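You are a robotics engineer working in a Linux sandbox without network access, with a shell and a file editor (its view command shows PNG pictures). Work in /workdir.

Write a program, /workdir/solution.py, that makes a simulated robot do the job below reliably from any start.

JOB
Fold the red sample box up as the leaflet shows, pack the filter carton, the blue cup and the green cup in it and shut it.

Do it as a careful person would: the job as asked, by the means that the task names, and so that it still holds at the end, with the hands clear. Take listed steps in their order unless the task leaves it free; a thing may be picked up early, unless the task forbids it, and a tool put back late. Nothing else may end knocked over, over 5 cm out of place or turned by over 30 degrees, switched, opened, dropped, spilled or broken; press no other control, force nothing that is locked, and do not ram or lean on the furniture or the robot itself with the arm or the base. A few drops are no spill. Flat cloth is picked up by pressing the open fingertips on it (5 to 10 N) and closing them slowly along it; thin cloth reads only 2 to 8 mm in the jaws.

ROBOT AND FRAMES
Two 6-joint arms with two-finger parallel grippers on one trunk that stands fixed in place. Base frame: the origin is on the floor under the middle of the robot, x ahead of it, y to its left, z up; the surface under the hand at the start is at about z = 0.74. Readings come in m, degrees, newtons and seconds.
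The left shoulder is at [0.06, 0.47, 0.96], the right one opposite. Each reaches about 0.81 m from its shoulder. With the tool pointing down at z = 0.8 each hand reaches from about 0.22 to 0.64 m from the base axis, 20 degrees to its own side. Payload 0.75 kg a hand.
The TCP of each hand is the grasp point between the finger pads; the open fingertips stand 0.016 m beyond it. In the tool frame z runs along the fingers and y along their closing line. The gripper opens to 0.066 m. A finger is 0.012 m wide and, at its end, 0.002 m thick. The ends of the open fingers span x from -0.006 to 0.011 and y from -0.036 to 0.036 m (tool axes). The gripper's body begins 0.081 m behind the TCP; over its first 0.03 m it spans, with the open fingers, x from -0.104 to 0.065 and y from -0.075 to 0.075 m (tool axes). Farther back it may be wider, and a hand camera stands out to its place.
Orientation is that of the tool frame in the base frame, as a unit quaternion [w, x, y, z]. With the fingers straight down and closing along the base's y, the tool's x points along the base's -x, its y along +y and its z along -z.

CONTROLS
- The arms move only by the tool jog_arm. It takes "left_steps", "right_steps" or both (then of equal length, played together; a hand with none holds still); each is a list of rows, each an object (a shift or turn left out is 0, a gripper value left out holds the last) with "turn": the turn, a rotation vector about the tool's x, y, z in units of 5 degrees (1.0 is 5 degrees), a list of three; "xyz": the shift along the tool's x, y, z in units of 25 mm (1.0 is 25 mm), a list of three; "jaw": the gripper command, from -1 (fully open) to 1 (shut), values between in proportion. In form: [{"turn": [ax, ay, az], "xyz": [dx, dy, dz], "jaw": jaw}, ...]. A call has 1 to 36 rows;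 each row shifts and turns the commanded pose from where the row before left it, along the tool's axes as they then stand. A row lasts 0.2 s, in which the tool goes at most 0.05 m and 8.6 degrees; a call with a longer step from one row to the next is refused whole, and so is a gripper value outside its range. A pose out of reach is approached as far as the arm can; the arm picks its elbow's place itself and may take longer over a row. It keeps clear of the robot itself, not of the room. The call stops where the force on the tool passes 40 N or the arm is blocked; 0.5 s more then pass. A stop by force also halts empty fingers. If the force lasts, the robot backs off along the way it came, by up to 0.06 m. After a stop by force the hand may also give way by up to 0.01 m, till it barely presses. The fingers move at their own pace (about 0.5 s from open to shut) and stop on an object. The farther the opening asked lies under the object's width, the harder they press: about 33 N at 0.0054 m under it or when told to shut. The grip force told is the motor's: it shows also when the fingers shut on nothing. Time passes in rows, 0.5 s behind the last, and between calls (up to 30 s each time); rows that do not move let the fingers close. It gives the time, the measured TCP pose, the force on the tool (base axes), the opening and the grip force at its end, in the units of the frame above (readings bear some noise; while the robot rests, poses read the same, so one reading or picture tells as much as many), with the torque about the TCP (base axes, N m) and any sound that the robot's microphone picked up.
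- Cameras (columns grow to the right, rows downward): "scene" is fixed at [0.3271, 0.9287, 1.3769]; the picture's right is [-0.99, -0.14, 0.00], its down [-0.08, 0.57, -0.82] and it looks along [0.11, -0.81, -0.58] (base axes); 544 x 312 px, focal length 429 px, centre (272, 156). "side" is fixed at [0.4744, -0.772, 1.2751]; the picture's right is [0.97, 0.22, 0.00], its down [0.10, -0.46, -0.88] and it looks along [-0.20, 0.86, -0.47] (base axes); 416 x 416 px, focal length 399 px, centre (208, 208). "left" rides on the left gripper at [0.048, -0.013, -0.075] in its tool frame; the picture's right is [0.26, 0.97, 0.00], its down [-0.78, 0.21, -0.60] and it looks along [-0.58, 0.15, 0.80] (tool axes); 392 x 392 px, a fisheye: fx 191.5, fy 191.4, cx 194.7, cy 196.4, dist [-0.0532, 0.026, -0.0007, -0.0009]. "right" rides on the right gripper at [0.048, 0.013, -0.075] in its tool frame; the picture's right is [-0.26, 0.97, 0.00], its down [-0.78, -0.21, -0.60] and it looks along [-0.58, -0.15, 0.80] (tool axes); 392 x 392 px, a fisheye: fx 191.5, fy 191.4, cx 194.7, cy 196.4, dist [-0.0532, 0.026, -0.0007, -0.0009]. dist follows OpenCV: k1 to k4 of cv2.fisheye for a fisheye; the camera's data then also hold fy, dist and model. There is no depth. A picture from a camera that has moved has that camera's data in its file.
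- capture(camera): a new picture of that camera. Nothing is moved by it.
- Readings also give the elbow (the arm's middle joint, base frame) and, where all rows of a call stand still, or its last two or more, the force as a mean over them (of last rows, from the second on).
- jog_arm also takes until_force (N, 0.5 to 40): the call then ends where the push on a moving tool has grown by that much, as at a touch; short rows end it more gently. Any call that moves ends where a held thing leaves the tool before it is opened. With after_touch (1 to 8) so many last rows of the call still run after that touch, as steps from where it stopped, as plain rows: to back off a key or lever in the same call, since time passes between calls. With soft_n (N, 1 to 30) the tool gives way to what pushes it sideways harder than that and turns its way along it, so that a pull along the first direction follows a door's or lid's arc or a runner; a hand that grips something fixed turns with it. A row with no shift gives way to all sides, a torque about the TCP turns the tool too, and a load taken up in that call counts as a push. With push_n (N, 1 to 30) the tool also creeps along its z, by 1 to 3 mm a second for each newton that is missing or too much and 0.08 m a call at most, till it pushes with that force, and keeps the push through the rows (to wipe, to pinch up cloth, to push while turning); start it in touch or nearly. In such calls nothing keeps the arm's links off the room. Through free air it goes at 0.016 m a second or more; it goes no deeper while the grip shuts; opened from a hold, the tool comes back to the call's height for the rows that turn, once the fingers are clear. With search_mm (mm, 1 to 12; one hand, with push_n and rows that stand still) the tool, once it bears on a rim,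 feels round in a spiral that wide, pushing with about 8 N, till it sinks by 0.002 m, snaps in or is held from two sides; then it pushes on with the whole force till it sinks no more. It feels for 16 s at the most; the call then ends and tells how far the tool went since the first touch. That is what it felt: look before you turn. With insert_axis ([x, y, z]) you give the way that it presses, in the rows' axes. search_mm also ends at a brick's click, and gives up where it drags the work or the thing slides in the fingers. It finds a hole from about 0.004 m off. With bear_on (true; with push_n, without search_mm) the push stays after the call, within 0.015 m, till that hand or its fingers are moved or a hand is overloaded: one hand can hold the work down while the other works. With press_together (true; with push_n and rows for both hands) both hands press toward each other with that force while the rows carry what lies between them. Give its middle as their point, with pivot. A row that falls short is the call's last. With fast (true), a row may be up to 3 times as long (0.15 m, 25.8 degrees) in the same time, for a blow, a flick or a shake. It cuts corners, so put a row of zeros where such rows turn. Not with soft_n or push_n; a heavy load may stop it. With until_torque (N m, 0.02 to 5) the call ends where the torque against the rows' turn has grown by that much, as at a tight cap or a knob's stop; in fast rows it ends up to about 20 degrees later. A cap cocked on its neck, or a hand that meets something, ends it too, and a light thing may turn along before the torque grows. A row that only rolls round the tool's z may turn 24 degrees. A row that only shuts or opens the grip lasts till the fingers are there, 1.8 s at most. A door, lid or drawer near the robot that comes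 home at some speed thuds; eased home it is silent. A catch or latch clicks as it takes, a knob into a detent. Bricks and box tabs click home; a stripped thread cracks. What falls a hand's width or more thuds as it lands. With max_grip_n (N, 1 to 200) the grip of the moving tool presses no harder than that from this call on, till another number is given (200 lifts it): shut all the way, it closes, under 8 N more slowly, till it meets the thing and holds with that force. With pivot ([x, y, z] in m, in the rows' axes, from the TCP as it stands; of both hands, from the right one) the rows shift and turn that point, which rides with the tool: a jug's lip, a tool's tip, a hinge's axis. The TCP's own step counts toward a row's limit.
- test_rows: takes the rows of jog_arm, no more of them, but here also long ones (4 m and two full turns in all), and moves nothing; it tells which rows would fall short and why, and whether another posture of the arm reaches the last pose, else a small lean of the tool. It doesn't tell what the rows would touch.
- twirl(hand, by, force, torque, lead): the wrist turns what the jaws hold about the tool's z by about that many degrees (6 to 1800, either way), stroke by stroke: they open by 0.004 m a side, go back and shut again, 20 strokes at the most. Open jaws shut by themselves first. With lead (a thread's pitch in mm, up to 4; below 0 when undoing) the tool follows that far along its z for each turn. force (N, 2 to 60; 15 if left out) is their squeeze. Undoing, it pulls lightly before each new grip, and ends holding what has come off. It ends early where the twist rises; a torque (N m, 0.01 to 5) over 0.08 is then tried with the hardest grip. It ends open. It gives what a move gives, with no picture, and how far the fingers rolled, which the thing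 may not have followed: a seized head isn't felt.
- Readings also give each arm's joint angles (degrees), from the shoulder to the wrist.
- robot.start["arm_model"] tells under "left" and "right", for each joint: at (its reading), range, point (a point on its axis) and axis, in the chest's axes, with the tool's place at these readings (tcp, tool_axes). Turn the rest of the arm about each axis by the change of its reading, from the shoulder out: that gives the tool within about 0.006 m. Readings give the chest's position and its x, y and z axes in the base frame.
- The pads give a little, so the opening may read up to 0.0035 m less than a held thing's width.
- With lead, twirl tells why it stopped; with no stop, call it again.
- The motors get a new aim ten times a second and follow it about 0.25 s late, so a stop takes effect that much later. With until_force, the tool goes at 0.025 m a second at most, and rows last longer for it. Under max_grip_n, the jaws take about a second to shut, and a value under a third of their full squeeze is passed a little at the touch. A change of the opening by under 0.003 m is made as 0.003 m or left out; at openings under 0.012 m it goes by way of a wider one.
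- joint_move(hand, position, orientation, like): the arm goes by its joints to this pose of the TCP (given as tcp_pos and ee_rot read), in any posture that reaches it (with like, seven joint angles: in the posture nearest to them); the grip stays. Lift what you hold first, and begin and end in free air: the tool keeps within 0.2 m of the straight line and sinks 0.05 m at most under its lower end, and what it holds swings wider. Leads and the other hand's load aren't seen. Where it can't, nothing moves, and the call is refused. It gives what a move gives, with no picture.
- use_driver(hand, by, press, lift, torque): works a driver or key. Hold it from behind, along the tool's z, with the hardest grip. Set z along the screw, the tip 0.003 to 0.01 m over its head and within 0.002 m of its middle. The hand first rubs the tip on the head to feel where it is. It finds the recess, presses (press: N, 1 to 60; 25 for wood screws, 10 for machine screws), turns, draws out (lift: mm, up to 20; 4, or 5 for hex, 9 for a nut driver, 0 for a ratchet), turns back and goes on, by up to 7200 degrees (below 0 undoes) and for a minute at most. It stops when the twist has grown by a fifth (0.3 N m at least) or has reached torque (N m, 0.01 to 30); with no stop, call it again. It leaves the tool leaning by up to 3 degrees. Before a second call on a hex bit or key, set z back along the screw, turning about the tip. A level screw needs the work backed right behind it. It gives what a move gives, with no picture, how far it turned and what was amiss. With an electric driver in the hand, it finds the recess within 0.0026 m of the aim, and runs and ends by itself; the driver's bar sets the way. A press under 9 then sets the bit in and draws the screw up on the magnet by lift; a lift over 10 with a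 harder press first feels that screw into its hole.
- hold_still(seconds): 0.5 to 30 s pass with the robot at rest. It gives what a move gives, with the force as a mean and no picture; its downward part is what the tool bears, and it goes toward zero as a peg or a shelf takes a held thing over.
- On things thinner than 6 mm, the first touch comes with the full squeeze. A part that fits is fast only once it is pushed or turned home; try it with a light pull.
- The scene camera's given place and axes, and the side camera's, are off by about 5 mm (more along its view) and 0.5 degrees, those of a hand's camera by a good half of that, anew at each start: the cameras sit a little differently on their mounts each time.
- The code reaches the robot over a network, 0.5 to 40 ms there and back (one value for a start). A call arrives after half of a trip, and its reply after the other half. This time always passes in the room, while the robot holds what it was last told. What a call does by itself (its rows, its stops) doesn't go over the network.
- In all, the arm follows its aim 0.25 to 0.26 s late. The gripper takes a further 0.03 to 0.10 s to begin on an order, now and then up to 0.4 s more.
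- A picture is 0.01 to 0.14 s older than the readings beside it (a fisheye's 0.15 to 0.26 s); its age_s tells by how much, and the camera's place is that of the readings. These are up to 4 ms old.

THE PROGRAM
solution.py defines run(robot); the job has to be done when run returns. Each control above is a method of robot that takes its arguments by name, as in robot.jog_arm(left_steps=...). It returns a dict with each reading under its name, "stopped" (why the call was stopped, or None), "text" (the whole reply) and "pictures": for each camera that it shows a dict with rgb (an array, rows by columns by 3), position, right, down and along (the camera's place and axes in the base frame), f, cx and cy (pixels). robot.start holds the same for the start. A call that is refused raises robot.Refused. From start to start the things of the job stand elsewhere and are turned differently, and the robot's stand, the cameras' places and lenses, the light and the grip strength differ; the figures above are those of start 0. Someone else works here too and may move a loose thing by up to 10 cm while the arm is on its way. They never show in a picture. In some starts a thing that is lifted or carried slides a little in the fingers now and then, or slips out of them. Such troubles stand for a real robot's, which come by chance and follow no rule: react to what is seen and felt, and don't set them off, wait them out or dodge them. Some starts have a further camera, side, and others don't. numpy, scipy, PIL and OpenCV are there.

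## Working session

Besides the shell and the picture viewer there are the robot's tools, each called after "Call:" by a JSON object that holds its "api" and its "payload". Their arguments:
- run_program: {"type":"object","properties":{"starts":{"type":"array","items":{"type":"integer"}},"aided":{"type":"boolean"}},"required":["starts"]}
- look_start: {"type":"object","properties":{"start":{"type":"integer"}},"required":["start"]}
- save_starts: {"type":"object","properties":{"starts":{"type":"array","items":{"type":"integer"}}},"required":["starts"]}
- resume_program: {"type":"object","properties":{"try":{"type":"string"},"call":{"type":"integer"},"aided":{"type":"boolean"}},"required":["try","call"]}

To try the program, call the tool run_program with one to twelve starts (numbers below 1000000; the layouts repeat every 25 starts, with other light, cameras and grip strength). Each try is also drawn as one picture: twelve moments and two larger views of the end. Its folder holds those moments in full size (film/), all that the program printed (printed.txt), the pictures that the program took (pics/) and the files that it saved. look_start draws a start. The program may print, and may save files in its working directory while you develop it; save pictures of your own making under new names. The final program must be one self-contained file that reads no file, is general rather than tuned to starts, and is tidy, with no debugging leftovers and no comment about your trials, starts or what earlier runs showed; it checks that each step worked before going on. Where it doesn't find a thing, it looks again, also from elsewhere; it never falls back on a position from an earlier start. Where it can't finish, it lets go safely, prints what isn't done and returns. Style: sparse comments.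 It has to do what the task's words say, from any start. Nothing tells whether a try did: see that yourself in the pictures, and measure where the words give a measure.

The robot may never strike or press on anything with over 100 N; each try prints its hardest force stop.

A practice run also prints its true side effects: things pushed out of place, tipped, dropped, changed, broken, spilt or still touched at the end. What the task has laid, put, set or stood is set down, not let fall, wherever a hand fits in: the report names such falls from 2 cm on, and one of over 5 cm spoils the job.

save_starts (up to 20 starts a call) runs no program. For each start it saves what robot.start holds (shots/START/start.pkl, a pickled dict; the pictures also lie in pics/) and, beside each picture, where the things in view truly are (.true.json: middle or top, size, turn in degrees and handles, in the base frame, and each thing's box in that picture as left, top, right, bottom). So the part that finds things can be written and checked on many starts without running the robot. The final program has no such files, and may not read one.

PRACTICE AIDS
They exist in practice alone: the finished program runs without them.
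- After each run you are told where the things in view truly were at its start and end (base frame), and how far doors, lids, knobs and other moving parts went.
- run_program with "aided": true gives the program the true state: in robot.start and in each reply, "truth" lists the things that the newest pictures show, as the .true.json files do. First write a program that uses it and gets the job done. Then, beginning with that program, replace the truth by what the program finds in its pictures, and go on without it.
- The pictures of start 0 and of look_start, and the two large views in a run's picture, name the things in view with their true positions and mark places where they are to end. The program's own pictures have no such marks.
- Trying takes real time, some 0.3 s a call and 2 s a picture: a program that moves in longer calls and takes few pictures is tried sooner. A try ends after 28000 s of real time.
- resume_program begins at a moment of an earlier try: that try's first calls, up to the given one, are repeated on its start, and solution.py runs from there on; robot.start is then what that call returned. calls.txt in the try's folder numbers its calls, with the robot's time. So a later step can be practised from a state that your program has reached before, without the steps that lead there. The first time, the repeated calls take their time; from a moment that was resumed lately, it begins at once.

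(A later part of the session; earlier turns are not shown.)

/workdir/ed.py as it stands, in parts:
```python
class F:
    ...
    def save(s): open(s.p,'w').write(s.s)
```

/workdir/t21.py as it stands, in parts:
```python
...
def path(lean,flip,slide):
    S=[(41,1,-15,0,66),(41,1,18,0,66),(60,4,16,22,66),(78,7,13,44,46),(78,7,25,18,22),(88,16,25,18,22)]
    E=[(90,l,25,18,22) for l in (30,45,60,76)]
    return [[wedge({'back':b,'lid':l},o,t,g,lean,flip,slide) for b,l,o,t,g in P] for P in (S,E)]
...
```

View /workdir/v/m_095.png

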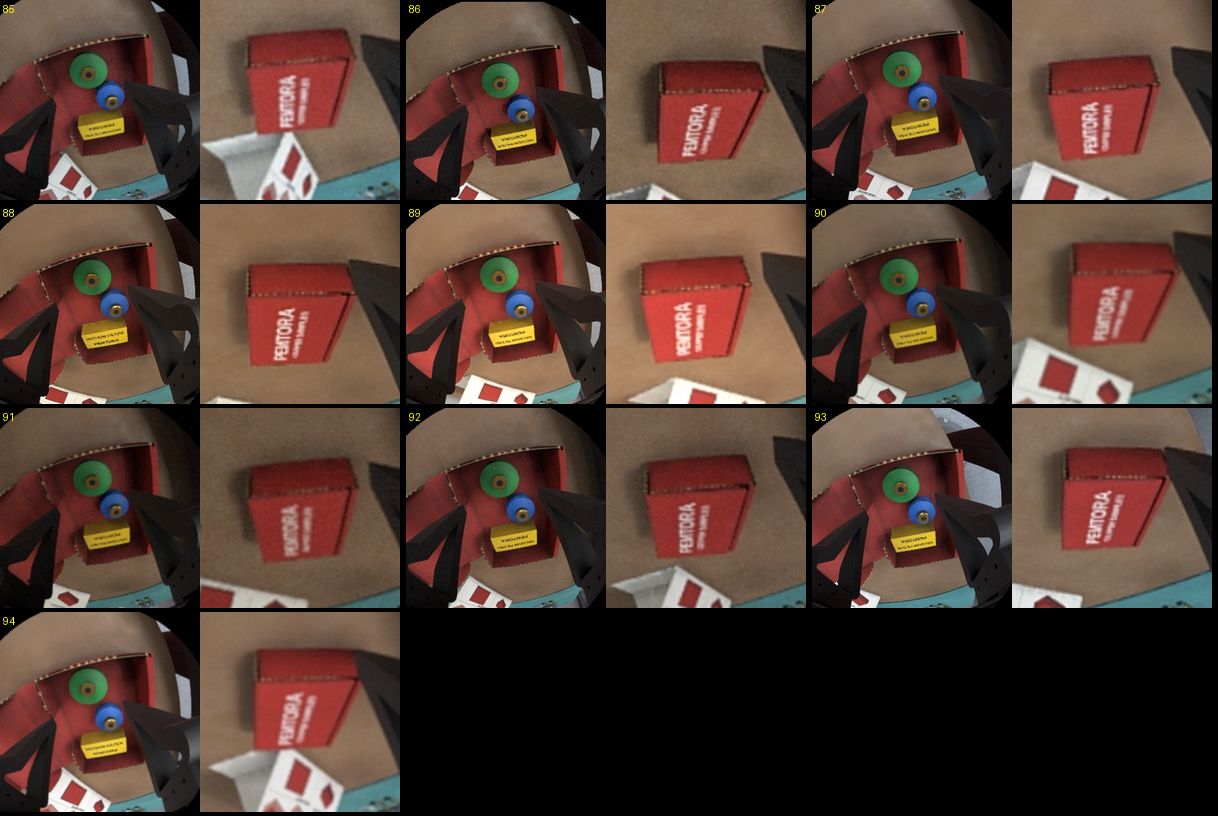

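Call:
{"api": "run_program", "payload": {"starts": [20,21,22,23,24,1003,2010,3015,4021,5023], "aided": false}}

```text
start 20: the program ran to its end; ended at 1314 s after 851 calls; force stops 0; side effects: none; picture: runs/096_start20/film.png
truly, at the start (base frame, m): red sample box middle [0.36, -0.182, 0.741], turned -84.0 degrees; filter carton middle [0.322, 0.118, 0.755], turned 49.0 degrees; red sample box inside top [0.361, -0.181, 0.743], turned -84.0 degrees; blue cup middle [0.516, -0.387, 0.756], turned 167.0 degrees; green cup middle [0.605, -0.32, 0.754], turned -73.0 degrees; red sample box left side middle [0.348, -0.066, 0.741], turned to 0.0 degrees (shut 90.0, open 0.0); red sample box left back ear middle [0.436, -0.057, 0.741], turned to 0.0 degrees (shut 90.0, open 0.0); red sample box left front ear middle [0.258, -0.075, 0.741], turned to -0.0 degrees (shut 90.0, open 0.0); red sample box left lid wing middle [0.523, -0.059, 0.741], turned to 0.0 degrees (shut 90.0, open 0.0); red sample box back wall middle [0.448, -0.172, 0.741], turned to -0.0 degrees (shut 90.0, open 0.0); red sample box front wall middle [0.271, -0.191, 0.741], turned to -0.0 degrees (shut 90.0, open 0.0); red sample box right back ear middle [0.459, -0.288, 0.741], turned to 0.0 degrees (shut 90.0, open 0.0); red sample box right side middle [0.372, -0.297, 0.741], turned to 0.0 degrees (shut 90.0, open 0.0); red sample box wall top middle [0.244, -0.194, 0.741], turned to -0.0 degrees (shut 90.0, open 0.0); red sample box lid middle [0.531, -0.164, 0.741], turned to -0.0 degrees (shut 90.0, open 0.0); red sample box inner wall middle [0.216, -0.196, 0.741], turned to -0.0 degrees (shut 90.0, open 0.0)
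truly, at the end (base frame, m): red sample box right side middle [0.346, -0.138, 0.766], turned to 89.5 degrees (shut 90.0, open 0.0); red sample box lid middle [0.397, -0.062, 0.787], turned to 92.9 degrees (shut 90.0, open 0.0); red sample box wall top middle [0.34, -0.028, 0.791], turned to 89.2 degrees (shut 90.0, open 0.0); red sample box back wall middle [0.448, -0.092, 0.766], turned to 90.3 degrees (shut 90.0, open 0.0); red sample box inner wall middle [0.343, -0.03, 0.766], turned to 90.0 degrees (shut 90.0, open 0.0); red sample box front wall middle [0.337, -0.027, 0.766], turned to 89.4 degrees (shut 90.0, open 0.0); red sample box left side middle [0.439, 0.02, 0.766], turned to 89.5 degrees (shut 90.0, open 0.0)
truly, parts that move: red sample box left side turns from 90 (shut) to 0 (open) degrees: 0 at the start, -0.1 to 140.8 on the way, 89.5 at the end; red sample box left back ear turns from 90 (shut) to 0 (open) degrees: 0 at the start, -12.9 to 145.5 on the way, 89.7 at the end; red sample box left front ear turns from 90 (shut) to 0 (open) degrees: -0 at the start, -13 to 146 on the way, 89.6 at the end; red sample box left lid wing turns from 90 (shut) to 0 (open) degrees: 0 at the start, 0 to 142.4 on the way, 87.9 at the end; red sample box back wall turns from 90 (shut) to 0 (open) degrees: -0 at the start, -1.2 to 90.5 on the way, 90.3 at the end; red sample box front wall turns from 90 (shut) to 0 (open) degrees: -0 at the start, -0 to 90.9 on the way, 89.4 at the end; red sample box right back ear turns from 90 (shut) to 0 (open) degrees: 0 at the start, -21.1 to 144.8 on the way, 89.8 at the end; red sample box right side turns from 90 (shut) to 0 (open) degrees: 0 at the start, 0 to 143.7 on the way, 89.5 at the end
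The box is folded, packed and shut.

start 21: the program ran to its end; ended at 1318 s after 861 calls; force stops 0; side effects: none; picture: runs/096_start21/film.png
truly, at the start (base frame, m): red sample box middle [0.315, -0.042, 0.741], turned -102.0 degrees; filter carton middle [0.462, 0.177, 0.755], turned -165.0 degrees; red sample box inside top [0.317, -0.042, 0.743], turned -102.0 degrees; blue cup middle [0.355, -0.381, 0.756], turned -104.0 degrees; green cup middle [0.329, -0.262, 0.754], turned 55.0 degrees; red sample box right lid wing middle [0.464, -0.181, 0.741], turned to 0.0 degrees (shut 90.0, open 0.0); red sample box right back ear middle [0.377, -0.174, 0.741], turned to 0.0 degrees (shut 90.0, open 0.0); red sample box left side middle [0.34, 0.072, 0.741], turned to 0.0 degrees (shut 90.0, open 0.0); red sample box front wall middle [0.228, -0.023, 0.741], turned to -0.0 degrees (shut 90.0, open 0.0); red sample box left front ear middle [0.252, 0.091, 0.741], turned to -0.0 degrees (shut 90.0, open 0.0); red sample box wall top middle [0.201, -0.017, 0.741], turned to -0.0 degrees (shut 90.0, open 0.0); red sample box inner wall middle [0.174, -0.011, 0.741], turned to -0.0 degrees (shut 90.0, open 0.0); red sample box left back ear middle [0.426, 0.053, 0.741], turned to 0.0 degrees (shut 90.0, open 0.0); red sample box back wall middle [0.402, -0.06, 0.741], turned to -0.0 degrees (shut 90.0, open 0.0); red sample box right side middle [0.29, -0.155, 0.741], turned to 0.0 degrees (shut 90.0, open 0.0); red sample box right front ear middle [0.203, -0.136, 0.741], turned to -0.0 degrees (shut 90.0, open 0.0)
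truly, at the end (base frame, m): red sample box right side middle [0.326, -0.124, 0.766], turned to 89.5 degrees (shut 90.0, open 0.0); red sample box lid middle [0.389, -0.057, 0.788], turned to 93.5 degrees (shut 90.0, open 0.0); red sample box back wall middle [0.434, -0.093, 0.766], turned to 88.6 degrees (shut 90.0, open 0.0); red sample box wall top middle [0.336, -0.014, 0.791], turned to 87.3 degrees (shut 90.0, open 0.0); red sample box inner wall middle [0.339, -0.017, 0.767], turned to 91.8 degrees (shut 90.0, open 0.0); red sample box front wall middle [0.334, -0.012, 0.766], turned to 89.4 degrees (shut 90.0, open 0.0); red sample box left side middle [0.441, 0.019, 0.766], turned to 89.5 degrees (shut 90.0, open 0.0)
truly, parts that move: red sample box right lid wing turns from 90 (shut) to 0 (open) degrees: 0 at the start, 0 to 142.8 on the way, 87.8 at the end; red sample box right back ear turns from 90 (shut) to 0 (open) degrees: 0 at the start, -17 to 145.3 on the way, 89.5 at the end; red sample box left side turns from 90 (shut) to 0 (open) degrees: 0 at the start, 0 to 140.9 on the way, 89.5 at the end; red sample box front wall turns from 90 (shut) to 0 (open) degrees: -0 at the start, -0 to 91.2 on the way, 89.4 at the end; red sample box left front ear turns from 90 (shut) to 0 (open) degrees: -0 at the start, -13.2 to 146.5 on the way, 89.6 at the end; red sample box wall top turns from 90 (shut) to 0 (open) degrees: -0 at the start, -0.1 to 97.5 on the way, 87.3 at the end; red sample box inner wall turns from 90 (shut) to 0 (open) degrees: -0 at the start, -0 to 109.6 on the way, 91.8 at the end; red sample box left back ear turns from 90 (shut) to 0 (open) degrees: 0 at the start, -13.2 to 144.6 on the way, 90 at the end
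The box is folded, packed and shut.

start 22: the program ran to its end; ended at 1431 s after 944 calls; force stops 1, the hardest at 40 N; side effects: none; picture: runs/096_start22/film.png
truly, at the start (base frame, m): red sample box middle [0.339, -0.098, 0.741], turned -90.0 degrees; filter carton middle [0.328, 0.159, 0.755], turned -128.0 degrees; red sample box inside top [0.341, -0.098, 0.743], turned -90.0 degrees; blue cup middle [0.342, -0.376, 0.756], turned 53.0 degrees; green cup middle [0.468, -0.37, 0.754], turned -125.0 degrees; red sample box left side middle [0.34, 0.018, 0.741], turned to 0.0 degrees (shut 90.0, open 0.0); red sample box left back ear middle [0.428, 0.018, 0.741], turned to 0.0 degrees (shut 90.0, open 0.0); red sample box left front ear middle [0.25, 0.019, 0.741], turned to -0.0 degrees (shut 90.0, open 0.0); red sample box right side middle [0.338, -0.214, 0.741], turned to 0.0 degrees (shut 90.0, open 0.0); red sample box right back ear middle [0.427, -0.214, 0.741], turned to 0.0 degrees (shut 90.0, open 0.0); red sample box back wall middle [0.428, -0.098, 0.741], turned to -0.0 degrees (shut 90.0, open 0.0); red sample box right front ear middle [0.249, -0.213, 0.741], turned to -0.0 degrees (shut 90.0, open 0.0); red sample box left lid wing middle [0.515, 0.006, 0.741], turned to 0.0 degrees (shut 90.0, open 0.0); red sample box front wall middle [0.251, -0.097, 0.741], turned to -0.0 degrees (shut 90.0, open 0.0); red sample box wall top middle [0.223, -0.097, 0.741], turned to -0.0 degrees (shut 90.0, open 0.0); red sample box inner wall middle [0.195, -0.097, 0.741], turned to -0.0 degrees (shut 90.0, open 0.0)
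truly, at the end (base frame, m): red sample box right lid wing middle [0.354, -0.128, 0.773], turned to 87.8 degrees (shut 90.0, open 0.0); red sample box right side middle [0.348, -0.129, 0.766], turned to 89.5 degrees (shut 90.0, open 0.0); red sample box right back ear middle [0.414, -0.143, 0.766], turned to 89.4 degrees (shut 90.0, open 0.0); red sample box lid middle [0.408, -0.059, 0.791], turned to 91.8 degrees (shut 90.0, open 0.0); red sample box back wall middle [0.455, -0.093, 0.766], turned to 87.3 degrees (shut 90.0, open 0.0); red sample box wall top middle [0.352, -0.019, 0.791], turned to 88.0 degrees (shut 90.0, open 0.0); red sample box lid flap middle [0.359, -0.024, 0.772], turned to 87.7 degrees (shut 90.0, open 0.0); red sample box inner wall middle [0.355, -0.021, 0.767], turned to 91.2 degrees (shut 90.0, open 0.0); red sample box front wall middle [0.35, -0.017, 0.766], turned to 89.4 degrees (shut 90.0, open 0.0); red sample box left side middle [0.455, 0.019, 0.766], turned to 89.5 degrees (shut 90.0, open 0.0); box leaflet middle [0.659, 0.271, 0.873], turned -77.0 degrees; red sample box left lid wing middle [0.456, 0.014, 0.773], turned to 87.8 degrees (shut 90.0, open 0.0)
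truly, parts that move: red sample box left side turns from 90 (shut) to 0 (open) degrees: 0 at the start, 0 to 141.9 on the way, 89.5 at the end; red sample box left back ear turns from 90 (shut) to 0 (open) degrees: 0 at the start, -15.7 to 144.9 on the way, 89.6 at the end; red sample box left front ear turns from 90 (shut) to 0 (open) degrees: -0 at the start, -15.8 to 146 on the way, 89.6 at the end; red sample box right side turns from 90 (shut) to 0 (open) degrees: 0 at the start, -0.1 to 140.6 on the way, 89.5 at the end; red sample box right back ear turns from 90 (shut) to 0 (open) degrees: 0 at the start, -12.6 to 144.9 on the way, 89.4 at the end; red sample box back wall turns from 90 (shut) to 0 (open) degrees: -0 at the start, -1.8 to 90.5 on the way, 87.3 at the end; red sample box right front ear turns from 90 (shut) to 0 (open) degrees: -0 at the start, -12.6 to 145.9 on the way, 89.6 at the end; red sample box left lid wing turns from 90 (shut) to 0 (open) degrees: 0 at the start, 0 to 142.7 on the way, 87.8 at the end
The box is folded, packed and shut.

start 23: the program ran to its end; ended at 1381 s after 894 calls; force stops 0; side effects: none; picture: runs/096_start23/film.png
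truly, at the start (base frame, m): red sample box middle [0.265, -0.105, 0.741], turned -111.0 degrees; filter carton middle [0.406, 0.081, 0.755], turned 71.0 degrees; red sample box inside top [0.267, -0.105, 0.743], turned -111.0 degrees; blue cup middle [0.296, -0.317, 0.756], turned 157.0 degrees; green cup middle [0.335, -0.436, 0.754], turned -98.0 degrees; red sample box left side middle [0.308, 0.004, 0.741], turned to 0.0 degrees (shut 90.0, open 0.0); red sample box left front ear middle [0.224, 0.036, 0.741], turned to -0.0 degrees (shut 90.0, open 0.0); red sample box left back ear middle [0.39, -0.029, 0.741], turned to 0.0 degrees (shut 90.0, open 0.0); red sample box front wall middle [0.183, -0.072, 0.741], turned to -0.0 degrees (shut 90.0, open 0.0); red sample box wall top middle [0.157, -0.062, 0.741], turned to -0.0 degrees (shut 90.0, open 0.0); red sample box back wall middle [0.348, -0.137, 0.741], turned to -0.0 degrees (shut 90.0, open 0.0); red sample box inner wall middle [0.131, -0.052, 0.741], turned to -0.0 degrees (shut 90.0, open 0.0); red sample box left lid wing middle [0.467, -0.071, 0.741], turned to 0.0 degrees (shut 90.0, open 0.0); red sample box lid middle [0.426, -0.168, 0.741], turned to -0.0 degrees (shut 90.0, open 0.0); red sample box right side middle [0.223, -0.213, 0.741], turned to 0.0 degrees (shut 90.0, open 0.0); red sample box right front ear middle [0.139, -0.18, 0.741], turned to -0.0 degrees (shut 90.0, open 0.0)
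truly, at the end (base frame, m): red sample box right lid wing middle [0.356, -0.133, 0.773], turned to 87.7 degrees (shut 90.0, open 0.0); red sample box right side middle [0.35, -0.133, 0.766], turned to 89.3 degrees (shut 90.0, open 0.0); red sample box lid middle [0.412, -0.065, 0.791], turned to 92.3 degrees (shut 90.0, open 0.0); red sample box back wall middle [0.458, -0.1, 0.766], turned to 87.4 degrees (shut 90.0, open 0.0); red sample box wall top middle [0.358, -0.023, 0.791], turned to 87.9 degrees (shut 90.0, open 0.0); red sample box lid flap middle [0.364, -0.028, 0.771], turned to 87.3 degrees (shut 90.0, open 0.0); red sample box inner wall middle [0.361, -0.026, 0.767], turned to 91.2 degrees (shut 90.0, open 0.0); red sample box front wall middle [0.355, -0.021, 0.766], turned to 89.4 degrees (shut 90.0, open 0.0); red sample box left side middle [0.462, 0.012, 0.766], turned to 89.3 degrees (shut 90.0, open 0.0); box leaflet middle [0.7, 0.229, 0.873], turned -105.0 degrees
truly, parts that move: red sample box left side turns from 90 (shut) to 0 (open) degrees: 0 at the start, 0 to 141.7 on the way, 89.3 at the end; red sample box left front ear turns from 90 (shut) to 0 (open) degrees: -0 at the start, -14.9 to 145.9 on the way, 89.6 at the end; red sample box left back ear turns from 90 (shut) to 0 (open) degrees: 0 at the start, -14.8 to 144.8 on the way, 89.6 at the end; red sample box front wall turns from 90 (shut) to 0 (open) degrees: -0 at the start, -0 to 91.5 on the way, 89.4 at the end; red sample box wall top turns from 90 (shut) to 0 (open) degrees: -0 at the start, -0 to 97.5 on the way, 87.9 at the end; red sample box back wall turns from 90 (shut) to 0 (open) degrees: -0 at the start, -1.7 to 90.5 on the way, 87.4 at the end; red sample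 box inner wall turns from 90 (shut) to 0 (open) degrees: -0 at the start, -0.1 to 107.9 on the way, 91.2 at the end; red sample box left lid wing turns from 90 (shut) to 0 (open) degrees: 0 at the start, 0 to 143.1 on the way, 87.7 at the end
The box is folded, packed and shut.

start 24: the program ran to its end; ended at 1382 s after 901 calls; force stops 0; side effects: none; picture: runs/096_start24/film.png
truly, at the start (base frame, m): red sample box middle [0.334, 0.014, 0.741], turned -59.0 degrees; filter carton middle [0.35, 0.271, 0.755], turned -73.0 degrees; red sample box inside top [0.335, 0.015, 0.743], turned -59.0 degrees; blue cup middle [0.395, -0.209, 0.756], turned -104.0 degrees; green cup middle [0.612, -0.217, 0.754], turned -123.0 degrees; red sample box back wall middle [0.41, 0.059, 0.741], turned to -0.0 degrees (shut 90.0, open 0.0); red sample box left back ear middle [0.35, 0.159, 0.741], turned to 0.0 degrees (shut 90.0, open 0.0); red sample box lid middle [0.482, 0.102, 0.741], turned to -0.0 degrees (shut 90.0, open 0.0); red sample box left lid wing middle [0.43, 0.194, 0.741], turned to 0.0 degrees (shut 90.0, open 0.0); red sample box left side middle [0.274, 0.113, 0.741], turned to 0.0 degrees (shut 90.0, open 0.0); red sample box lid flap middle [0.549, 0.143, 0.741], turned to 0.0 degrees (shut 90.0, open 0.0); red sample box right lid wing middle [0.538, 0.014, 0.741], turned to 0.0 degrees (shut 90.0, open 0.0); red sample box right back ear middle [0.469, -0.04, 0.741], turned to 0.0 degrees (shut 90.0, open 0.0); red sample box right front ear middle [0.316, -0.132, 0.741], turned to -0.0 degrees (shut 90.0, open 0.0); red sample box right side middle [0.394, -0.086, 0.741], turned to 0.0 degrees (shut 90.0, open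 0.0); red sample box front wall middle [0.258, -0.032, 0.741], turned to -0.0 degrees (shut 90.0, open 0.0)
truly, at the end (base frame, m): red sample box right lid wing middle [0.361, -0.133, 0.774], turned to 87.8 degrees (shut 90.0, open 0.0); red sample box right side middle [0.356, -0.134, 0.766], turned to 89.4 degrees (shut 90.0, open 0.0); red sample box right back ear middle [0.422, -0.141, 0.766], turned to 89.4 degrees (shut 90.0, open 0.0); red sample box lid middle [0.408, -0.059, 0.792], turned to 91.6 degrees (shut 90.0, open 0.0); red sample box wall top middle [0.349, -0.024, 0.791], turned to 87.7 degrees (shut 90.0, open 0.0); red sample box back wall middle [0.458, -0.088, 0.766], turned to 87.3 degrees (shut 90.0, open 0.0); red sample box lid flap middle [0.356, -0.029, 0.773], turned to 87.9 degrees (shut 90.0, open 0.0); red sample box inner wall middle [0.352, -0.026, 0.767], turned to 91.4 degrees (shut 90.0, open 0.0); red sample box front wall middle [0.346, -0.023, 0.766], turned to 89.4 degrees (shut 90.0, open 0.0); red sample box left side middle [0.447, 0.025, 0.766], turned to 89.4 degrees (shut 90.0, open 0.0); red sample box left lid wing middle [0.449, 0.019, 0.774], turned to 87.8 degrees (shut 90.0, open 0.0)
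truly, parts that move: red sample box back wall turns from 90 (shut) to 0 (open) degrees: -0 at the start, -1.8 to 90.5 on the way, 87.3 at the end; red sample box left back ear turns from 90 (shut) to 0 (open) degrees: 0 at the start, -10.9 to 146 on the way, 89.6 at the end; red sample box lid turns from 90 (shut) to 0 (open) degrees: -0 at the start, -0.2 to 92 on the way, 91.6 at the end; red sample box left lid wing turns from 90 (shut) to 0 (open) degrees: 0 at the start, 0 to 143.9 on the way, 87.8 at the end; red sample box left side turns from 90 (shut) to 0 (open) degrees: 0 at the start, 0 to 139.8 on the way, 89.4 at the end; red sample box lid flap turns from 90 (shut) to 0 (open) degrees: 0 at the start, -10 to 131.5 on the way, 87.9 at the end; red sample box right lid wing turns from 90 (shut) to 0 (open) degrees: 0 at the start, -0.6 to 143.1 on the way, 87.8 at the end; red sample box right back ear turns from 90 (shut) to 0 (open) degrees: 0 at the start, -17.2 to 145.5 on the way, 89.4 at the end
The box is folded, packed and shut.

start 1003: the program ran to its end; ended at 1311 s after 866 calls; force stops 0; side effects: none; picture: runs/096_start1003/film.png
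truly, at the start (base frame, m): red sample box middle [0.283, -0.197, 0.741], turned -82.0 degrees; filter carton middle [0.348, 0.09, 0.755], turned 166.0 degrees; red sample box inside top [0.285, -0.197, 0.743], turned -82.0 degrees; blue cup middle [0.477, -0.387, 0.756], turned -154.0 degrees; green cup middle [0.372, -0.392, 0.754], turned -140.0 degrees; red sample box left side middle [0.266, -0.082, 0.741], turned to 0.0 degrees (shut 90.0, open 0.0); red sample box left back ear middle [0.354, -0.069, 0.741], turned to 0.0 degrees (shut 90.0, open 0.0); red sample box left front ear middle [0.177, -0.096, 0.741], turned to -0.0 degrees (shut 90.0, open 0.0); red sample box left lid wing middle [0.441, -0.067, 0.741], turned to 0.0 degrees (shut 90.0, open 0.0); red sample box back wall middle [0.371, -0.184, 0.741], turned to -0.0 degrees (shut 90.0, open 0.0); red sample box front wall middle [0.196, -0.21, 0.741], turned to -0.0 degrees (shut 90.0, open 0.0); red sample box wall top middle [0.168, -0.214, 0.741], turned to -0.0 degrees (shut 90.0, open 0.0); red sample box lid middle [0.454, -0.172, 0.741], turned to -0.0 degrees (shut 90.0, open 0.0); red sample box inner wall middle [0.141, -0.218, 0.741], turned to -0.0 degrees (shut 90.0, open 0.0); red sample box right side middle [0.301, -0.312, 0.741], turned to 0.0 degrees (shut 90.0, open 0.0); red sample box right back ear middle [0.388, -0.299, 0.741], turned to 0.0 degrees (shut 90.0, open 0.0)
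truly, at the end (base frame, m): red sample box right side middle [0.342, -0.128, 0.766], turned to 89.3 degrees (shut 90.0, open 0.0); red sample box lid middle [0.402, -0.057, 0.789], turned to 91.7 degrees (shut 90.0, open 0.0); red sample box back wall middle [0.449, -0.093, 0.766], turned to 89.4 degrees (shut 90.0, open 0.0); red sample box wall top middle [0.348, -0.018, 0.791], turned to 87.9 degrees (shut 90.0, open 0.0); red sample box inner wall middle [0.351, -0.02, 0.767], turned to 91.3 degrees (shut 90.0, open 0.0); red sample box front wall middle [0.346, -0.016, 0.766], turned to 89.4 degrees (shut 90.0, open 0.0); red sample box left side middle [0.452, 0.019, 0.766], turned to 89.3 degrees (shut 90.0, open 0.0)
truly, parts that move: red sample box left side turns from 90 (shut) to 0 (open) degrees: 0 at the start, 0 to 139.7 on the way, 89.3 at the end; red sample box left back ear turns from 90 (shut) to 0 (open) degrees: 0 at the start, -10.7 to 145.5 on the way, 89.6 at the end; red sample box left front ear turns from 90 (shut) to 0 (open) degrees: -0 at the start, -10.7 to 146.2 on the way, 89.6 at the end; red sample box left lid wing turns from 90 (shut) to 0 (open) degrees: 0 at the start, 0 to 142.4 on the way, 87.8 at the end; red sample box back wall turns from 90 (shut) to 0 (open) degrees: -0 at the start, -1.1 to 90.5 on the way, 89.4 at the end; red sample box front wall turns from 90 (shut) to 0 (open) degrees: -0 at the start, -0 to 91.5 on the way, 89.4 at the end; red sample box wall top turns from 90 (shut) to 0 (open) degrees: -0 at the start, -0.1 to 97.5 on the way, 87.9 at the end; red sample box lid turns from 90 (shut) to 0 (open) degrees: -0 at the start, -0.3 to 91.7 on the way, 91.7 at the end
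The box is folded, packed and shut.

start 2010: the program ran to its end; ended at 1435 s after 938 calls; force stops 0; side effects: none; picture: runs/096_start2010/film.png
truly, at the start (base frame, m): red sample box middle [0.333, -0.099, 0.741], turned -103.0 degrees; filter carton middle [0.437, 0.104, 0.755], turned -87.0 degrees; red sample box inside top [0.335, -0.099, 0.743], turned -103.0 degrees; blue cup middle [0.299, -0.312, 0.756], turned -31.0 degrees; green cup middle [0.478, -0.443, 0.754], turned -33.0 degrees; red sample box left front ear middle [0.272, 0.035, 0.741], turned to -0.0 degrees (shut 90.0, open 0.0); red sample box left side middle [0.359, 0.014, 0.741], turned to 0.0 degrees (shut 90.0, open 0.0); red sample box front wall middle [0.246, -0.079, 0.741], turned to -0.0 degrees (shut 90.0, open 0.0); red sample box wall top middle [0.219, -0.072, 0.741], turned to -0.0 degrees (shut 90.0, open 0.0); red sample box inner wall middle [0.193, -0.066, 0.741], turned to -0.0 degrees (shut 90.0, open 0.0); red sample box left back ear middle [0.445, -0.006, 0.741], turned to 0.0 degrees (shut 90.0, open 0.0); red sample box back wall middle [0.419, -0.119, 0.741], turned to -0.0 degrees (shut 90.0, open 0.0); red sample box right front ear middle [0.219, -0.191, 0.741], turned to -0.0 degrees (shut 90.0, open 0.0); red sample box right side middle [0.306, -0.212, 0.741], turned to 0.0 degrees (shut 90.0, open 0.0); red sample box left lid wing middle [0.527, -0.037, 0.741], turned to 0.0 degrees (shut 90.0, open 0.0); red sample box right back ear middle [0.392, -0.232, 0.741], turned to 0.0 degrees (shut 90.0, open 0.0)
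truly, at the end (base frame, m): red sample box right side middle [0.337, -0.13, 0.766], turned to 89.6 degrees (shut 90.0, open 0.0); red sample box lid middle [0.399, -0.063, 0.789], turned to 94.3 degrees (shut 90.0, open 0.0); red sample box back wall middle [0.445, -0.099, 0.766], turned to 87.5 degrees (shut 90.0, open 0.0); red sample box wall top middle [0.346, -0.021, 0.791], turned to 88.4 degrees (shut 90.0, open 0.0); red sample box inner wall middle [0.349, -0.023, 0.767], turned to 90.8 degrees (shut 90.0, open 0.0); red sample box front wall middle [0.343, -0.019, 0.766], turned to 89.4 degrees (shut 90.0, open 0.0); box leaflet middle [0.642, 0.251, 0.873], turned -107.0 degrees; red sample box left side middle [0.451, 0.014, 0.766], turned to 89.6 degrees (shut 90.0, open 0.0)
truly, parts that move: red sample box left front ear turns from 90 (shut) to 0 (open) degrees: -0 at the start, -12.7 to 146.5 on the way, 89.6 at the end; red sample box left side turns from 90 (shut) to 0 (open) degrees: 0 at the start, 0 to 140.6 on the way, 89.6 at the end; red sample box front wall turns from 90 (shut) to 0 (open) degrees: -0 at the start, -0 to 91.5 on the way, 89.4 at the end; red sample box wall top turns from 90 (shut) to 0 (open) degrees: -0 at the start, -0.1 to 97.5 on the way, 88.4 at the end; red sample box inner wall turns from 90 (shut) to 0 (open) degrees: -0 at the start, -0 to 106.7 on the way, 90.8 at the end; red sample box left back ear turns from 90 (shut) to 0 (open) degrees: 0 at the start, -12.6 to 144.9 on the way, 89.5 at the end; red sample box back wall turns from 90 (shut) to 0 (open) degrees: -0 at the start, -1.7 to 90.5 on the way, 87.5 at the end; red sample box right front ear turns from 90 (shut) to 0 (open) degrees: -0 at the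 start, -16.5 to 145.9 on the way, 89.6 at the end
The box is folded, packed and shut.

start 3015: the program ran to its end; ended at 1336 s after 894 calls; force stops 0; side effects: none; picture: runs/096_start3015/film.png
truly, at the start (base frame, m): red sample box middle [0.324, -0.195, 0.741], turned -88.0 degrees; filter carton middle [0.332, 0.134, 0.755], turned 5.0 degrees; red sample box inside top [0.325, -0.195, 0.743], turned -88.0 degrees; blue cup middle [0.357, -0.458, 0.756], turned 68.0 degrees; green cup middle [0.274, -0.422, 0.754], turned -115.0 degrees; red sample box right side middle [0.327, -0.311, 0.741], turned to 0.0 degrees (shut 90.0, open 0.0); red sample box right back ear middle [0.415, -0.308, 0.741], turned to 0.0 degrees (shut 90.0, open 0.0); red sample box right front ear middle [0.237, -0.313, 0.741], turned to -0.0 degrees (shut 90.0, open 0.0); red sample box left side middle [0.321, -0.079, 0.741], turned to 0.0 degrees (shut 90.0, open 0.0); red sample box left front ear middle [0.231, -0.081, 0.741], turned to -0.0 degrees (shut 90.0, open 0.0); red sample box right lid wing middle [0.502, -0.295, 0.741], turned to 0.0 degrees (shut 90.0, open 0.0); red sample box left back ear middle [0.409, -0.077, 0.741], turned to 0.0 degrees (shut 90.0, open 0.0); red sample box back wall middle [0.413, -0.193, 0.741], turned to -0.0 degrees (shut 90.0, open 0.0); red sample box front wall middle [0.235, -0.197, 0.741], turned to -0.0 degrees (shut 90.0, open 0.0); red sample box wall top middle [0.207, -0.198, 0.741], turned to -0.0 degrees (shut 90.0, open 0.0); red sample box left lid wing middle [0.496, -0.085, 0.741], turned to 0.0 degrees (shut 90.0, open 0.0)
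truly, at the end (base frame, m): red sample box right lid wing middle [0.351, -0.127, 0.774], turned to 87.7 degrees (shut 90.0, open 0.0); red sample box right side middle [0.346, -0.128, 0.766], turned to 89.3 degrees (shut 90.0, open 0.0); red sample box lid middle [0.406, -0.058, 0.792], turned to 91.0 degrees (shut 90.0, open 0.0); red sample box back wall middle [0.453, -0.093, 0.766], turned to 87.3 degrees (shut 90.0, open 0.0); red sample box wall top middle [0.351, -0.017, 0.791], turned to 88.0 degrees (shut 90.0, open 0.0); red sample box lid flap middle [0.358, -0.022, 0.774], turned to 88.4 degrees (shut 90.0, open 0.0); red sample box front wall middle [0.349, -0.015, 0.766], turned to 89.4 degrees (shut 90.0, open 0.0); red sample box left side middle [0.455, 0.02, 0.766], turned to 89.3 degrees (shut 90.0, open 0.0); red sample box left lid wing middle [0.456, 0.014, 0.774], turned to 87.7 degrees (shut 90.0, open 0.0); box leaflet middle [0.677, 0.181, 0.873], turned -88.0 degrees
truly, parts that move: red sample box right side turns from 90 (shut) to 0 (open) degrees: 0 at the start, 0 to 141.8 on the way, 89.3 at the end; red sample box right back ear turns from 90 (shut) to 0 (open) degrees: 0 at the start, -15 to 146.2 on the way, 89.4 at the end; red sample box right front ear turns from 90 (shut) to 0 (open) degrees: -0 at the start, -15 to 145.2 on the way, 89.6 at the end; red sample box left side turns from 90 (shut) to 0 (open) degrees: 0 at the start, -0.1 to 140.9 on the way, 89.3 at the end; red sample box left front ear turns from 90 (shut) to 0 (open) degrees: -0 at the start, -13.1 to 146.1 on the way, 89.6 at the end; red sample box right lid wing turns from 90 (shut) to 0 (open) degrees: 0 at the start, -0.3 to 142.8 on the way, 87.7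 at the end; red sample box left back ear turns from 90 (shut) to 0 (open) degrees: 0 at the start, -13.1 to 142.8 on the way, 89.6 at the end; red sample box back wall turns from 90 (shut) to 0 (open) degrees: -0 at the start, -3.3 to 90.5 on the way, 87.3 at the end
The box is folded, packed and shut.

start 4021: the program ran to its end; ended at 1427 s after 941 calls; force stops 1, the hardest at 40 N; side effects: none; picture: runs/096_start4021/film.png
truly, at the start (base frame, m): red sample box middle [0.315, -0.042, 0.741], turned -102.0 degrees; filter carton middle [0.462, 0.177, 0.755], turned -165.0 degrees; red sample box inside top [0.317, -0.042, 0.743], turned -102.0 degrees; blue cup middle [0.355, -0.381, 0.756], turned -104.0 degrees; green cup middle [0.329, -0.262, 0.754], turned 55.0 degrees; red sample box left side middle [0.34, 0.072, 0.741], turned to 0.0 degrees (shut 90.0, open 0.0); red sample box left back ear middle [0.426, 0.053, 0.741], turned to 0.0 degrees (shut 90.0, open 0.0); red sample box back wall middle [0.402, -0.06, 0.741], turned to -0.0 degrees (shut 90.0, open 0.0); red sample box left front ear middle [0.252, 0.091, 0.741], turned to -0.0 degrees (shut 90.0, open 0.0); red sample box front wall middle [0.228, -0.023, 0.741], turned to -0.0 degrees (shut 90.0, open 0.0); red sample box right back ear middle [0.377, -0.174, 0.741], turned to 0.0 degrees (shut 90.0, open 0.0); red sample box wall top middle [0.201, -0.017, 0.741], turned to -0.0 degrees (shut 90.0, open 0.0); red sample box left lid wing middle [0.508, 0.024, 0.741], turned to 0.0 degrees (shut 90.0, open 0.0); red sample box lid middle [0.483, -0.078, 0.741], turned to -0.0 degrees (shut 90.0, open 0.0); red sample box right side middle [0.29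, -0.155, 0.741], turned to 0.0 degrees (shut 90.0, open 0.0); red sample box inner wall middle [0.174, -0.011, 0.741], turned to -0.0 degrees (shut 90.0, open 0.0)
truly, at the end (base frame, m): red sample box right side middle [0.353, -0.133, 0.766], turned to 89.5 degrees (shut 90.0, open 0.0); red sample box lid middle [0.405, -0.057, 0.787], turned to 92.8 degrees (shut 90.0, open 0.0); red sample box back wall middle [0.455, -0.088, 0.766], turned to 90.3 degrees (shut 90.0, open 0.0); red sample box wall top middle [0.349, -0.022, 0.791], turned to 88.2 degrees (shut 90.0, open 0.0); red sample box inner wall middle [0.352, -0.024, 0.767], turned to 91.0 degrees (shut 90.0, open 0.0); red sample box front wall middle [0.346, -0.021, 0.766], turned to 89.4 degrees (shut 90.0, open 0.0); red sample box left side middle [0.449, 0.023, 0.766], turned to 89.5 degrees (shut 90.0, open 0.0)
truly, parts that move: red sample box left side turns from 90 (shut) to 0 (open) degrees: 0 at the start, 0 to 142.7 on the way, 89.5 at the end; red sample box left back ear turns from 90 (shut) to 0 (open) degrees: 0 at the start, -18.3 to 144.8 on the way, 89.6 at the end; red sample box back wall turns from 90 (shut) to 0 (open) degrees: -0 at the start, -1.9 to 90.5 on the way, 90.3 at the end; red sample box left front ear turns from 90 (shut) to 0 (open) degrees: -0 at the start, -18.4 to 146.1 on the way, 89.6 at the end; red sample box front wall turns from 90 (shut) to 0 (open) degrees: -0 at the start, -0 to 90.9 on the way, 89.4 at the end; red sample box right back ear turns from 90 (shut) to 0 (open) degrees: 0 at the start, -17.6 to 144.9 on the way, 89.8 at the end; red sample box wall top turns from 90 (shut) to 0 (open) degrees: -0 at the start, -0.1 to 97.4 on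 the way, 88.2 at the end; red sample box left lid wing turns from 90 (shut) to 0 (open) degrees: 0 at the start, 0 to 143.1 on the way, 87.9 at the end
The box is folded, packed and shut.

start 5023: the program ran to its end; ended at 1321 s after 849 calls; force stops 0; side effects: none; picture: runs/096_start5023/film.png
truly, at the start (base frame, m): red sample box middle [0.265, -0.105, 0.741], turned -111.0 degrees; filter carton middle [0.406, 0.081, 0.755], turned 71.0 degrees; red sample box inside top [0.267, -0.105, 0.743], turned -111.0 degrees; blue cup middle [0.296, -0.317, 0.756], turned 157.0 degrees; green cup middle [0.335, -0.436, 0.754], turned -98.0 degrees; red sample box left side middle [0.308, 0.004, 0.741], turned to 0.0 degrees (shut 90.0, open 0.0); red sample box left front ear middle [0.224, 0.036, 0.741], turned to -0.0 degrees (shut 90.0, open 0.0); red sample box left back ear middle [0.39, -0.029, 0.741], turned to 0.0 degrees (shut 90.0, open 0.0); red sample box front wall middle [0.183, -0.072, 0.741], turned to -0.0 degrees (shut 90.0, open 0.0); red sample box back wall middle [0.348, -0.137, 0.741], turned to -0.0 degrees (shut 90.0, open 0.0); red sample box wall top middle [0.157, -0.062, 0.741], turned to -0.0 degrees (shut 90.0, open 0.0); red sample box inner wall middle [0.131, -0.052, 0.741], turned to -0.0 degrees (shut 90.0, open 0.0); red sample box left lid wing middle [0.467, -0.071, 0.741], turned to 0.0 degrees (shut 90.0, open 0.0); red sample box lid middle [0.426, -0.168, 0.741], turned to -0.0 degrees (shut 90.0, open 0.0); red sample box right lid wing middle [0.39, -0.266, 0.741], turned to 0.0 degrees (shut 90.0, open 0.0); red sample box right side middle [0.223, -0.213, 0.741], turned to 0.0 degrees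 (shut 90.0, open 0.0)
truly, at the end (base frame, m): red sample box right lid wing middle [0.352, -0.133, 0.772], turned to 87.8 degrees (shut 90.0, open 0.0); red sample box right side middle [0.346, -0.134, 0.766], turned to 89.5 degrees (shut 90.0, open 0.0); red sample box lid middle [0.406, -0.064, 0.79], turned to 93.1 degrees (shut 90.0, open 0.0); red sample box back wall middle [0.453, -0.097, 0.766], turned to 87.4 degrees (shut 90.0, open 0.0); red sample box wall top middle [0.35, -0.024, 0.791], turned to 87.8 degrees (shut 90.0, open 0.0); red sample box inner wall middle [0.353, -0.026, 0.767], turned to 91.4 degrees (shut 90.0, open 0.0); red sample box front wall middle [0.348, -0.022, 0.766], turned to 89.4 degrees (shut 90.0, open 0.0); red sample box left side middle [0.453, 0.015, 0.766], turned to 89.5 degrees (shut 90.0, open 0.0); box leaflet middle [0.7, 0.229, 0.873], turned -105.0 degrees
truly, parts that move: red sample box left side turns from 90 (shut) to 0 (open) degrees: 0 at the start, 0 to 141.3 on the way, 89.5 at the end; red sample box left front ear turns from 90 (shut) to 0 (open) degrees: -0 at the start, -14 to 145.9 on the way, 89.6 at the end; red sample box left back ear turns from 90 (shut) to 0 (open) degrees: 0 at the start, -14 to 146.1 on the way, 89.6 at the end; red sample box front wall turns from 90 (shut) to 0 (open) degrees: -0 at the start, -0 to 91.6 on the way, 89.4 at the end; red sample box back wall turns from 90 (shut) to 0 (open) degrees: -0 at the start, -1.3 to 90.5 on the way, 87.4 at the end; red sample box wall top turns from 90 (shut) to 0 (open) degrees: -0 at the start, -0.1 to 97.8 on the way, 87.8 at the end; red sample box inner wall turns from 90 (shut) to 0 (open) degrees: -0 at the start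, -0.1 to 107.3 on the way, 91.4 at the end; red sample box left lid wing turns from 90 (shut) to 0 (open) degrees: 0 at the start, 0 to 143.5 on the way, 87.8 at the end
The box is folded, packed and shut.
```

```bash
cd /workdir && ./M 096 && for d in runs/096_start*; do echo $d $(grep -c capture $d/calls.txt) $(grep joint_move $d/calls.txt | tail -n +3 | tr '\n' ';'); done; cmp solution.py runs/096_start20/solution.py && echo same
```

```text
runs/096_start1003 324
runs/096_start20 320
runs/096_start2010 348 738 1148.5 s joint_move;742 1156.3 s joint_move;743 1157.0 s joint_move;750 1164.1 s joint_move;753 1169.3 s joint_move;756 1173.1 s joint_move;
runs/096_start21 320
runs/096_start22 344 302 412.7 s joint_move;306 420.8 s joint_move;670 1026.1 s joint_move;
runs/096_start23 328
runs/096_start24 332 118 182.3 s joint_move;122 190.9 s joint_move;123 191.7 s joint_move;
runs/096_start3015 324 855 1256.8 s joint_move;
runs/096_start4021 336 28 52.5 s joint_move;255 354.2 s joint_move;259 362.5 s joint_move;266 377.5 s joint_move;769 1188.6 s joint_move;
runs/096_start5023 320
same
```

View /workdir/v/m_096.png

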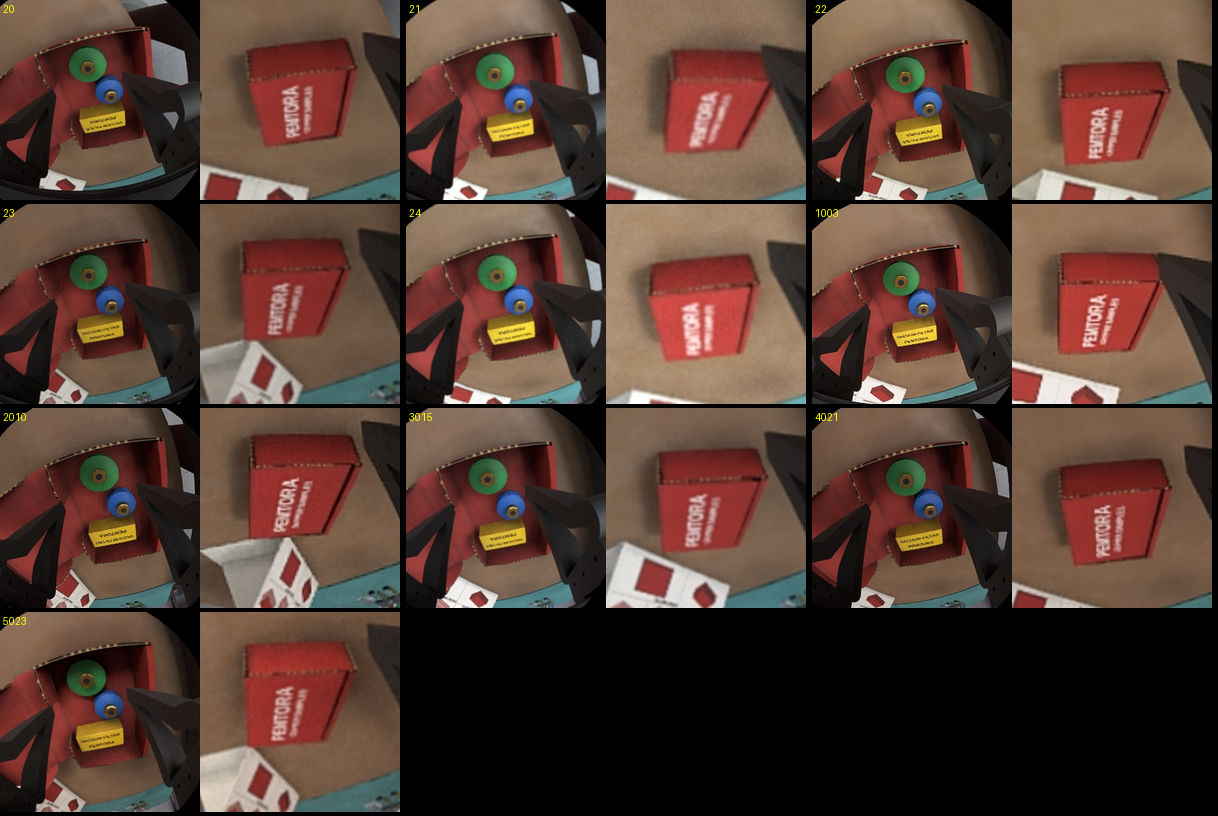

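```bash
cd /workdir && for d in runs/09[45]_start*; do x=$(grep joint_move $d/calls.txt | tail -n +3 | awk '{printf "%s@%s ",$1,$2}'); [ -n "$x" ] && echo $d $x; done
python3 - <<'EOF'
import glob,os
from PIL import Image, ImageDraw
def caps(d):
    calls=[l.split() for l in open(d+'/calls.txt')]
    t=[(int(c[0]),float(c[1])) for c in calls if c[-1]=='capture']
    pics=sorted(glob.glob(d+'/pics/*.png'),key=lambda f:int(os.path.basename(f).split('_')[0]))
    pics=[p for p in pics if not os.path.basename(p).startswith('000_')]
    return t,pics
for s,lo,hi in ((2010,1095,1215),(24,150,225),(22,385,450),(4021,330,390)):
    t,pics=caps(f'runs/096_start{s}')
    print(s,len(t),len(pics),[(n,tt,os.path.basename(p)) for (n,tt),p in zip(t,pics) if lo<tt<hi and 'scene' in p])
EOF
```

```text
runs/094_start76 133@195.9 134@196.6 138@205.0 139@205.7 907@1346.9
runs/094_start77 884@1343.1
runs/094_start80 836@1262.1
runs/094_start81 705@1111.1
runs/094_start82 245@355.8 249@363.7 256@378.6 599@958.9
runs/094_start84 883@1337.1
runs/095_start85 867@1339.3
runs/095_start88 270@385.3 274@393.0
runs/095_start90 227@332.4 231@340.8
runs/095_start91 722@1114.9
runs/095_start92 248@362.3 252@370.9
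runs/095_start93 344@478.2 348@486.6
2010 348 348 [(712, 1122.0, '745_scene.png'), (723, 1133.5, '756_scene.png'), (731, 1141.7, '764_scene.png'), (745, 1158.0, '778_scene.png'), (763, 1185.1, '796_scene.png'), (769, 1190.8, '802_scene.png'), (775, 1196.9, '808_scene.png'), (781, 1200.8, '814_scene.png')]
24 332 332 [(102, 159.9, '120_scene.png'), (111, 173.8, '130_scene.png'), (125, 192.7, '145_scene.png'), (140, 217.6, '162_scene.png')]
22 344 344 [(279, 386.5, '305_scene.png'), (286, 392.2, '312_scene.png'), (308, 421.8, '335_scene.png')]
4021 336 336 [(235, 330.6, '260_scene.png'), (261, 363.6, '287_scene.png')]
```

```bash
cd /workdir && sed -n 706,740p runs/096_start2010/calls.txt | awk '{printf "%s@%s:%s ",$1,$2,substr($4,1,4)}'; echo; sed -n 100,124p runs/096_start24/calls.txt | awk '{printf "%s@%s:%s ",$1,$2,substr($4,1,4)}'; echo; sed -n 284,304p runs/096_start22/calls.txt | awk '{printf "%s@%s:%s ",$1,$2,substr($4,1,4)}'; echo; sed -n 233,257p runs/096_start4021/calls.txt | awk '{printf "%s@%s:%s ",$1,$2,substr($4,1,4)}'; echo
python3 - <<'EOF'
import glob,os
from PIL import Image, ImageDraw
def group(s,n):
    d=f'/workdir/runs/096_start{s}/pics/'
    return {os.path.basename(f).split('_')[1][:-4]:f for k in range(n,n+4) for f in glob.glob(d+f'{k:03d}_*.png')}
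rows=[[(2010,n,'left') for n in (745,756,764,778,796)],[(2010,n,'scene') for n in (745,756,764,778,796)],
      [(24,120,'scene'),(24,130,'scene'),(24,145,'scene'),(22,312,'right'),(4021,260,'right')]]
W=250; im=Image.new('RGB',(5*W,3*W))
for r,row in enumerate(rows):
    for c,(s,n,cam) in enumerate(row):
        p=Image.open(group(s,n)[cam]).convert('RGB')
        if cam=='scene': p=p.crop((100,0,412,312))
        p=p.resize((W,W),Image.LANCZOS); ImageDraw.Draw(p).text((3,3),f'{s} {n} {cam}',fill='yellow'); im.paste(p,(c*W,r*W))
im.save('/workdir/v/retries.png')
EOF
```

```text
706@1107.8:jog_ 707@1116.3:hold 708@1118.4:jog_ 709@1119.7:jog_ 710@1121.0:jog_ 711@1122.0:hold 712@1122.0:capt 713@1122.1:capt 714@1122.1:capt 715@1122.1:capt 716@1127.9:jog_ 717@1128.8:jog_ 718@1129.8:jog_ 719@1130.7:jog_ 720@1131.6:jog_ 721@1132.5:jog_ 722@1133.5:hold 723@1133.5:capt 724@1133.5:capt 725@1133.5:capt 726@1133.5:capt 727@1136.0:jog_ 728@1137.5:jog_ 729@1140.7:jog_ 730@1141.7:hold 731@1141.7:capt 732@1141.7:capt 733@1141.7:capt 734@1141.7:capt 735@1144.5:jog_ 736@1146.7:jog_ 737@1147.8:jog_ 738@1148.5:join 739@1149.6:jog_ 740@1151.8:jog_ 
100@158.9:jog_ 101@159.9:hold 102@159.9:capt 103@159.9:capt 104@159.9:capt 105@159.9:capt 106@164.0:jog_ 107@169.3:jog_ 108@170.0:jog_ 109@172.8:jog_ 110@173.8:hold 111@173.8:capt 112@173.8:capt 113@173.8:capt 114@173.8:capt 115@176.9:jog_ 116@179.1:jog_ 117@181.6:jog_ 118@182.3:join 119@183.5:jog_ 120@185.8:jog_ 121@190.2:jog_ 122@190.9:join 123@191.7:join 124@192.7:hold 
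284@391.2:jog_ 285@392.2:hold 286@392.2:capt 287@392.2:capt 288@392.2:capt 289@392.2:capt 290@395.4:jog_ 291@396.4:jog_ 292@397.5:jog_ 293@403.4:jog_ 294@404.3:jog_ 295@405.4:jog_ 296@406.1:jog_ 297@406.9:jog_ 298@407.8:jog_ 299@408.9:jog_ 300@410.8:jog_ 301@411.9:jog_ 302@412.7:join 303@413.8:jog_ 304@415.7:jog_ 
233@329.5:jog_ 234@330.6:hold 235@330.6:capt 236@330.6:capt 237@330.6:capt 238@330.6:capt 239@333.8:jog_ 240@334.7:jog_ 241@335.8:jog_ 242@341.7:jog_ 243@342.7:jog_ 244@343.8:jog_ 245@344.6:jog_ 246@345.3:jog_ 247@346.0:jog_ 248@346.7:jog_ 249@347.4:jog_ 250@348.1:jog_ 251@349.1:jog_ 252@350.3:jog_ 253@352.4:jog_ 254@353.5:jog_ 255@354.2:join 256@355.3:jog_ 257@357.2:jog_ 
```

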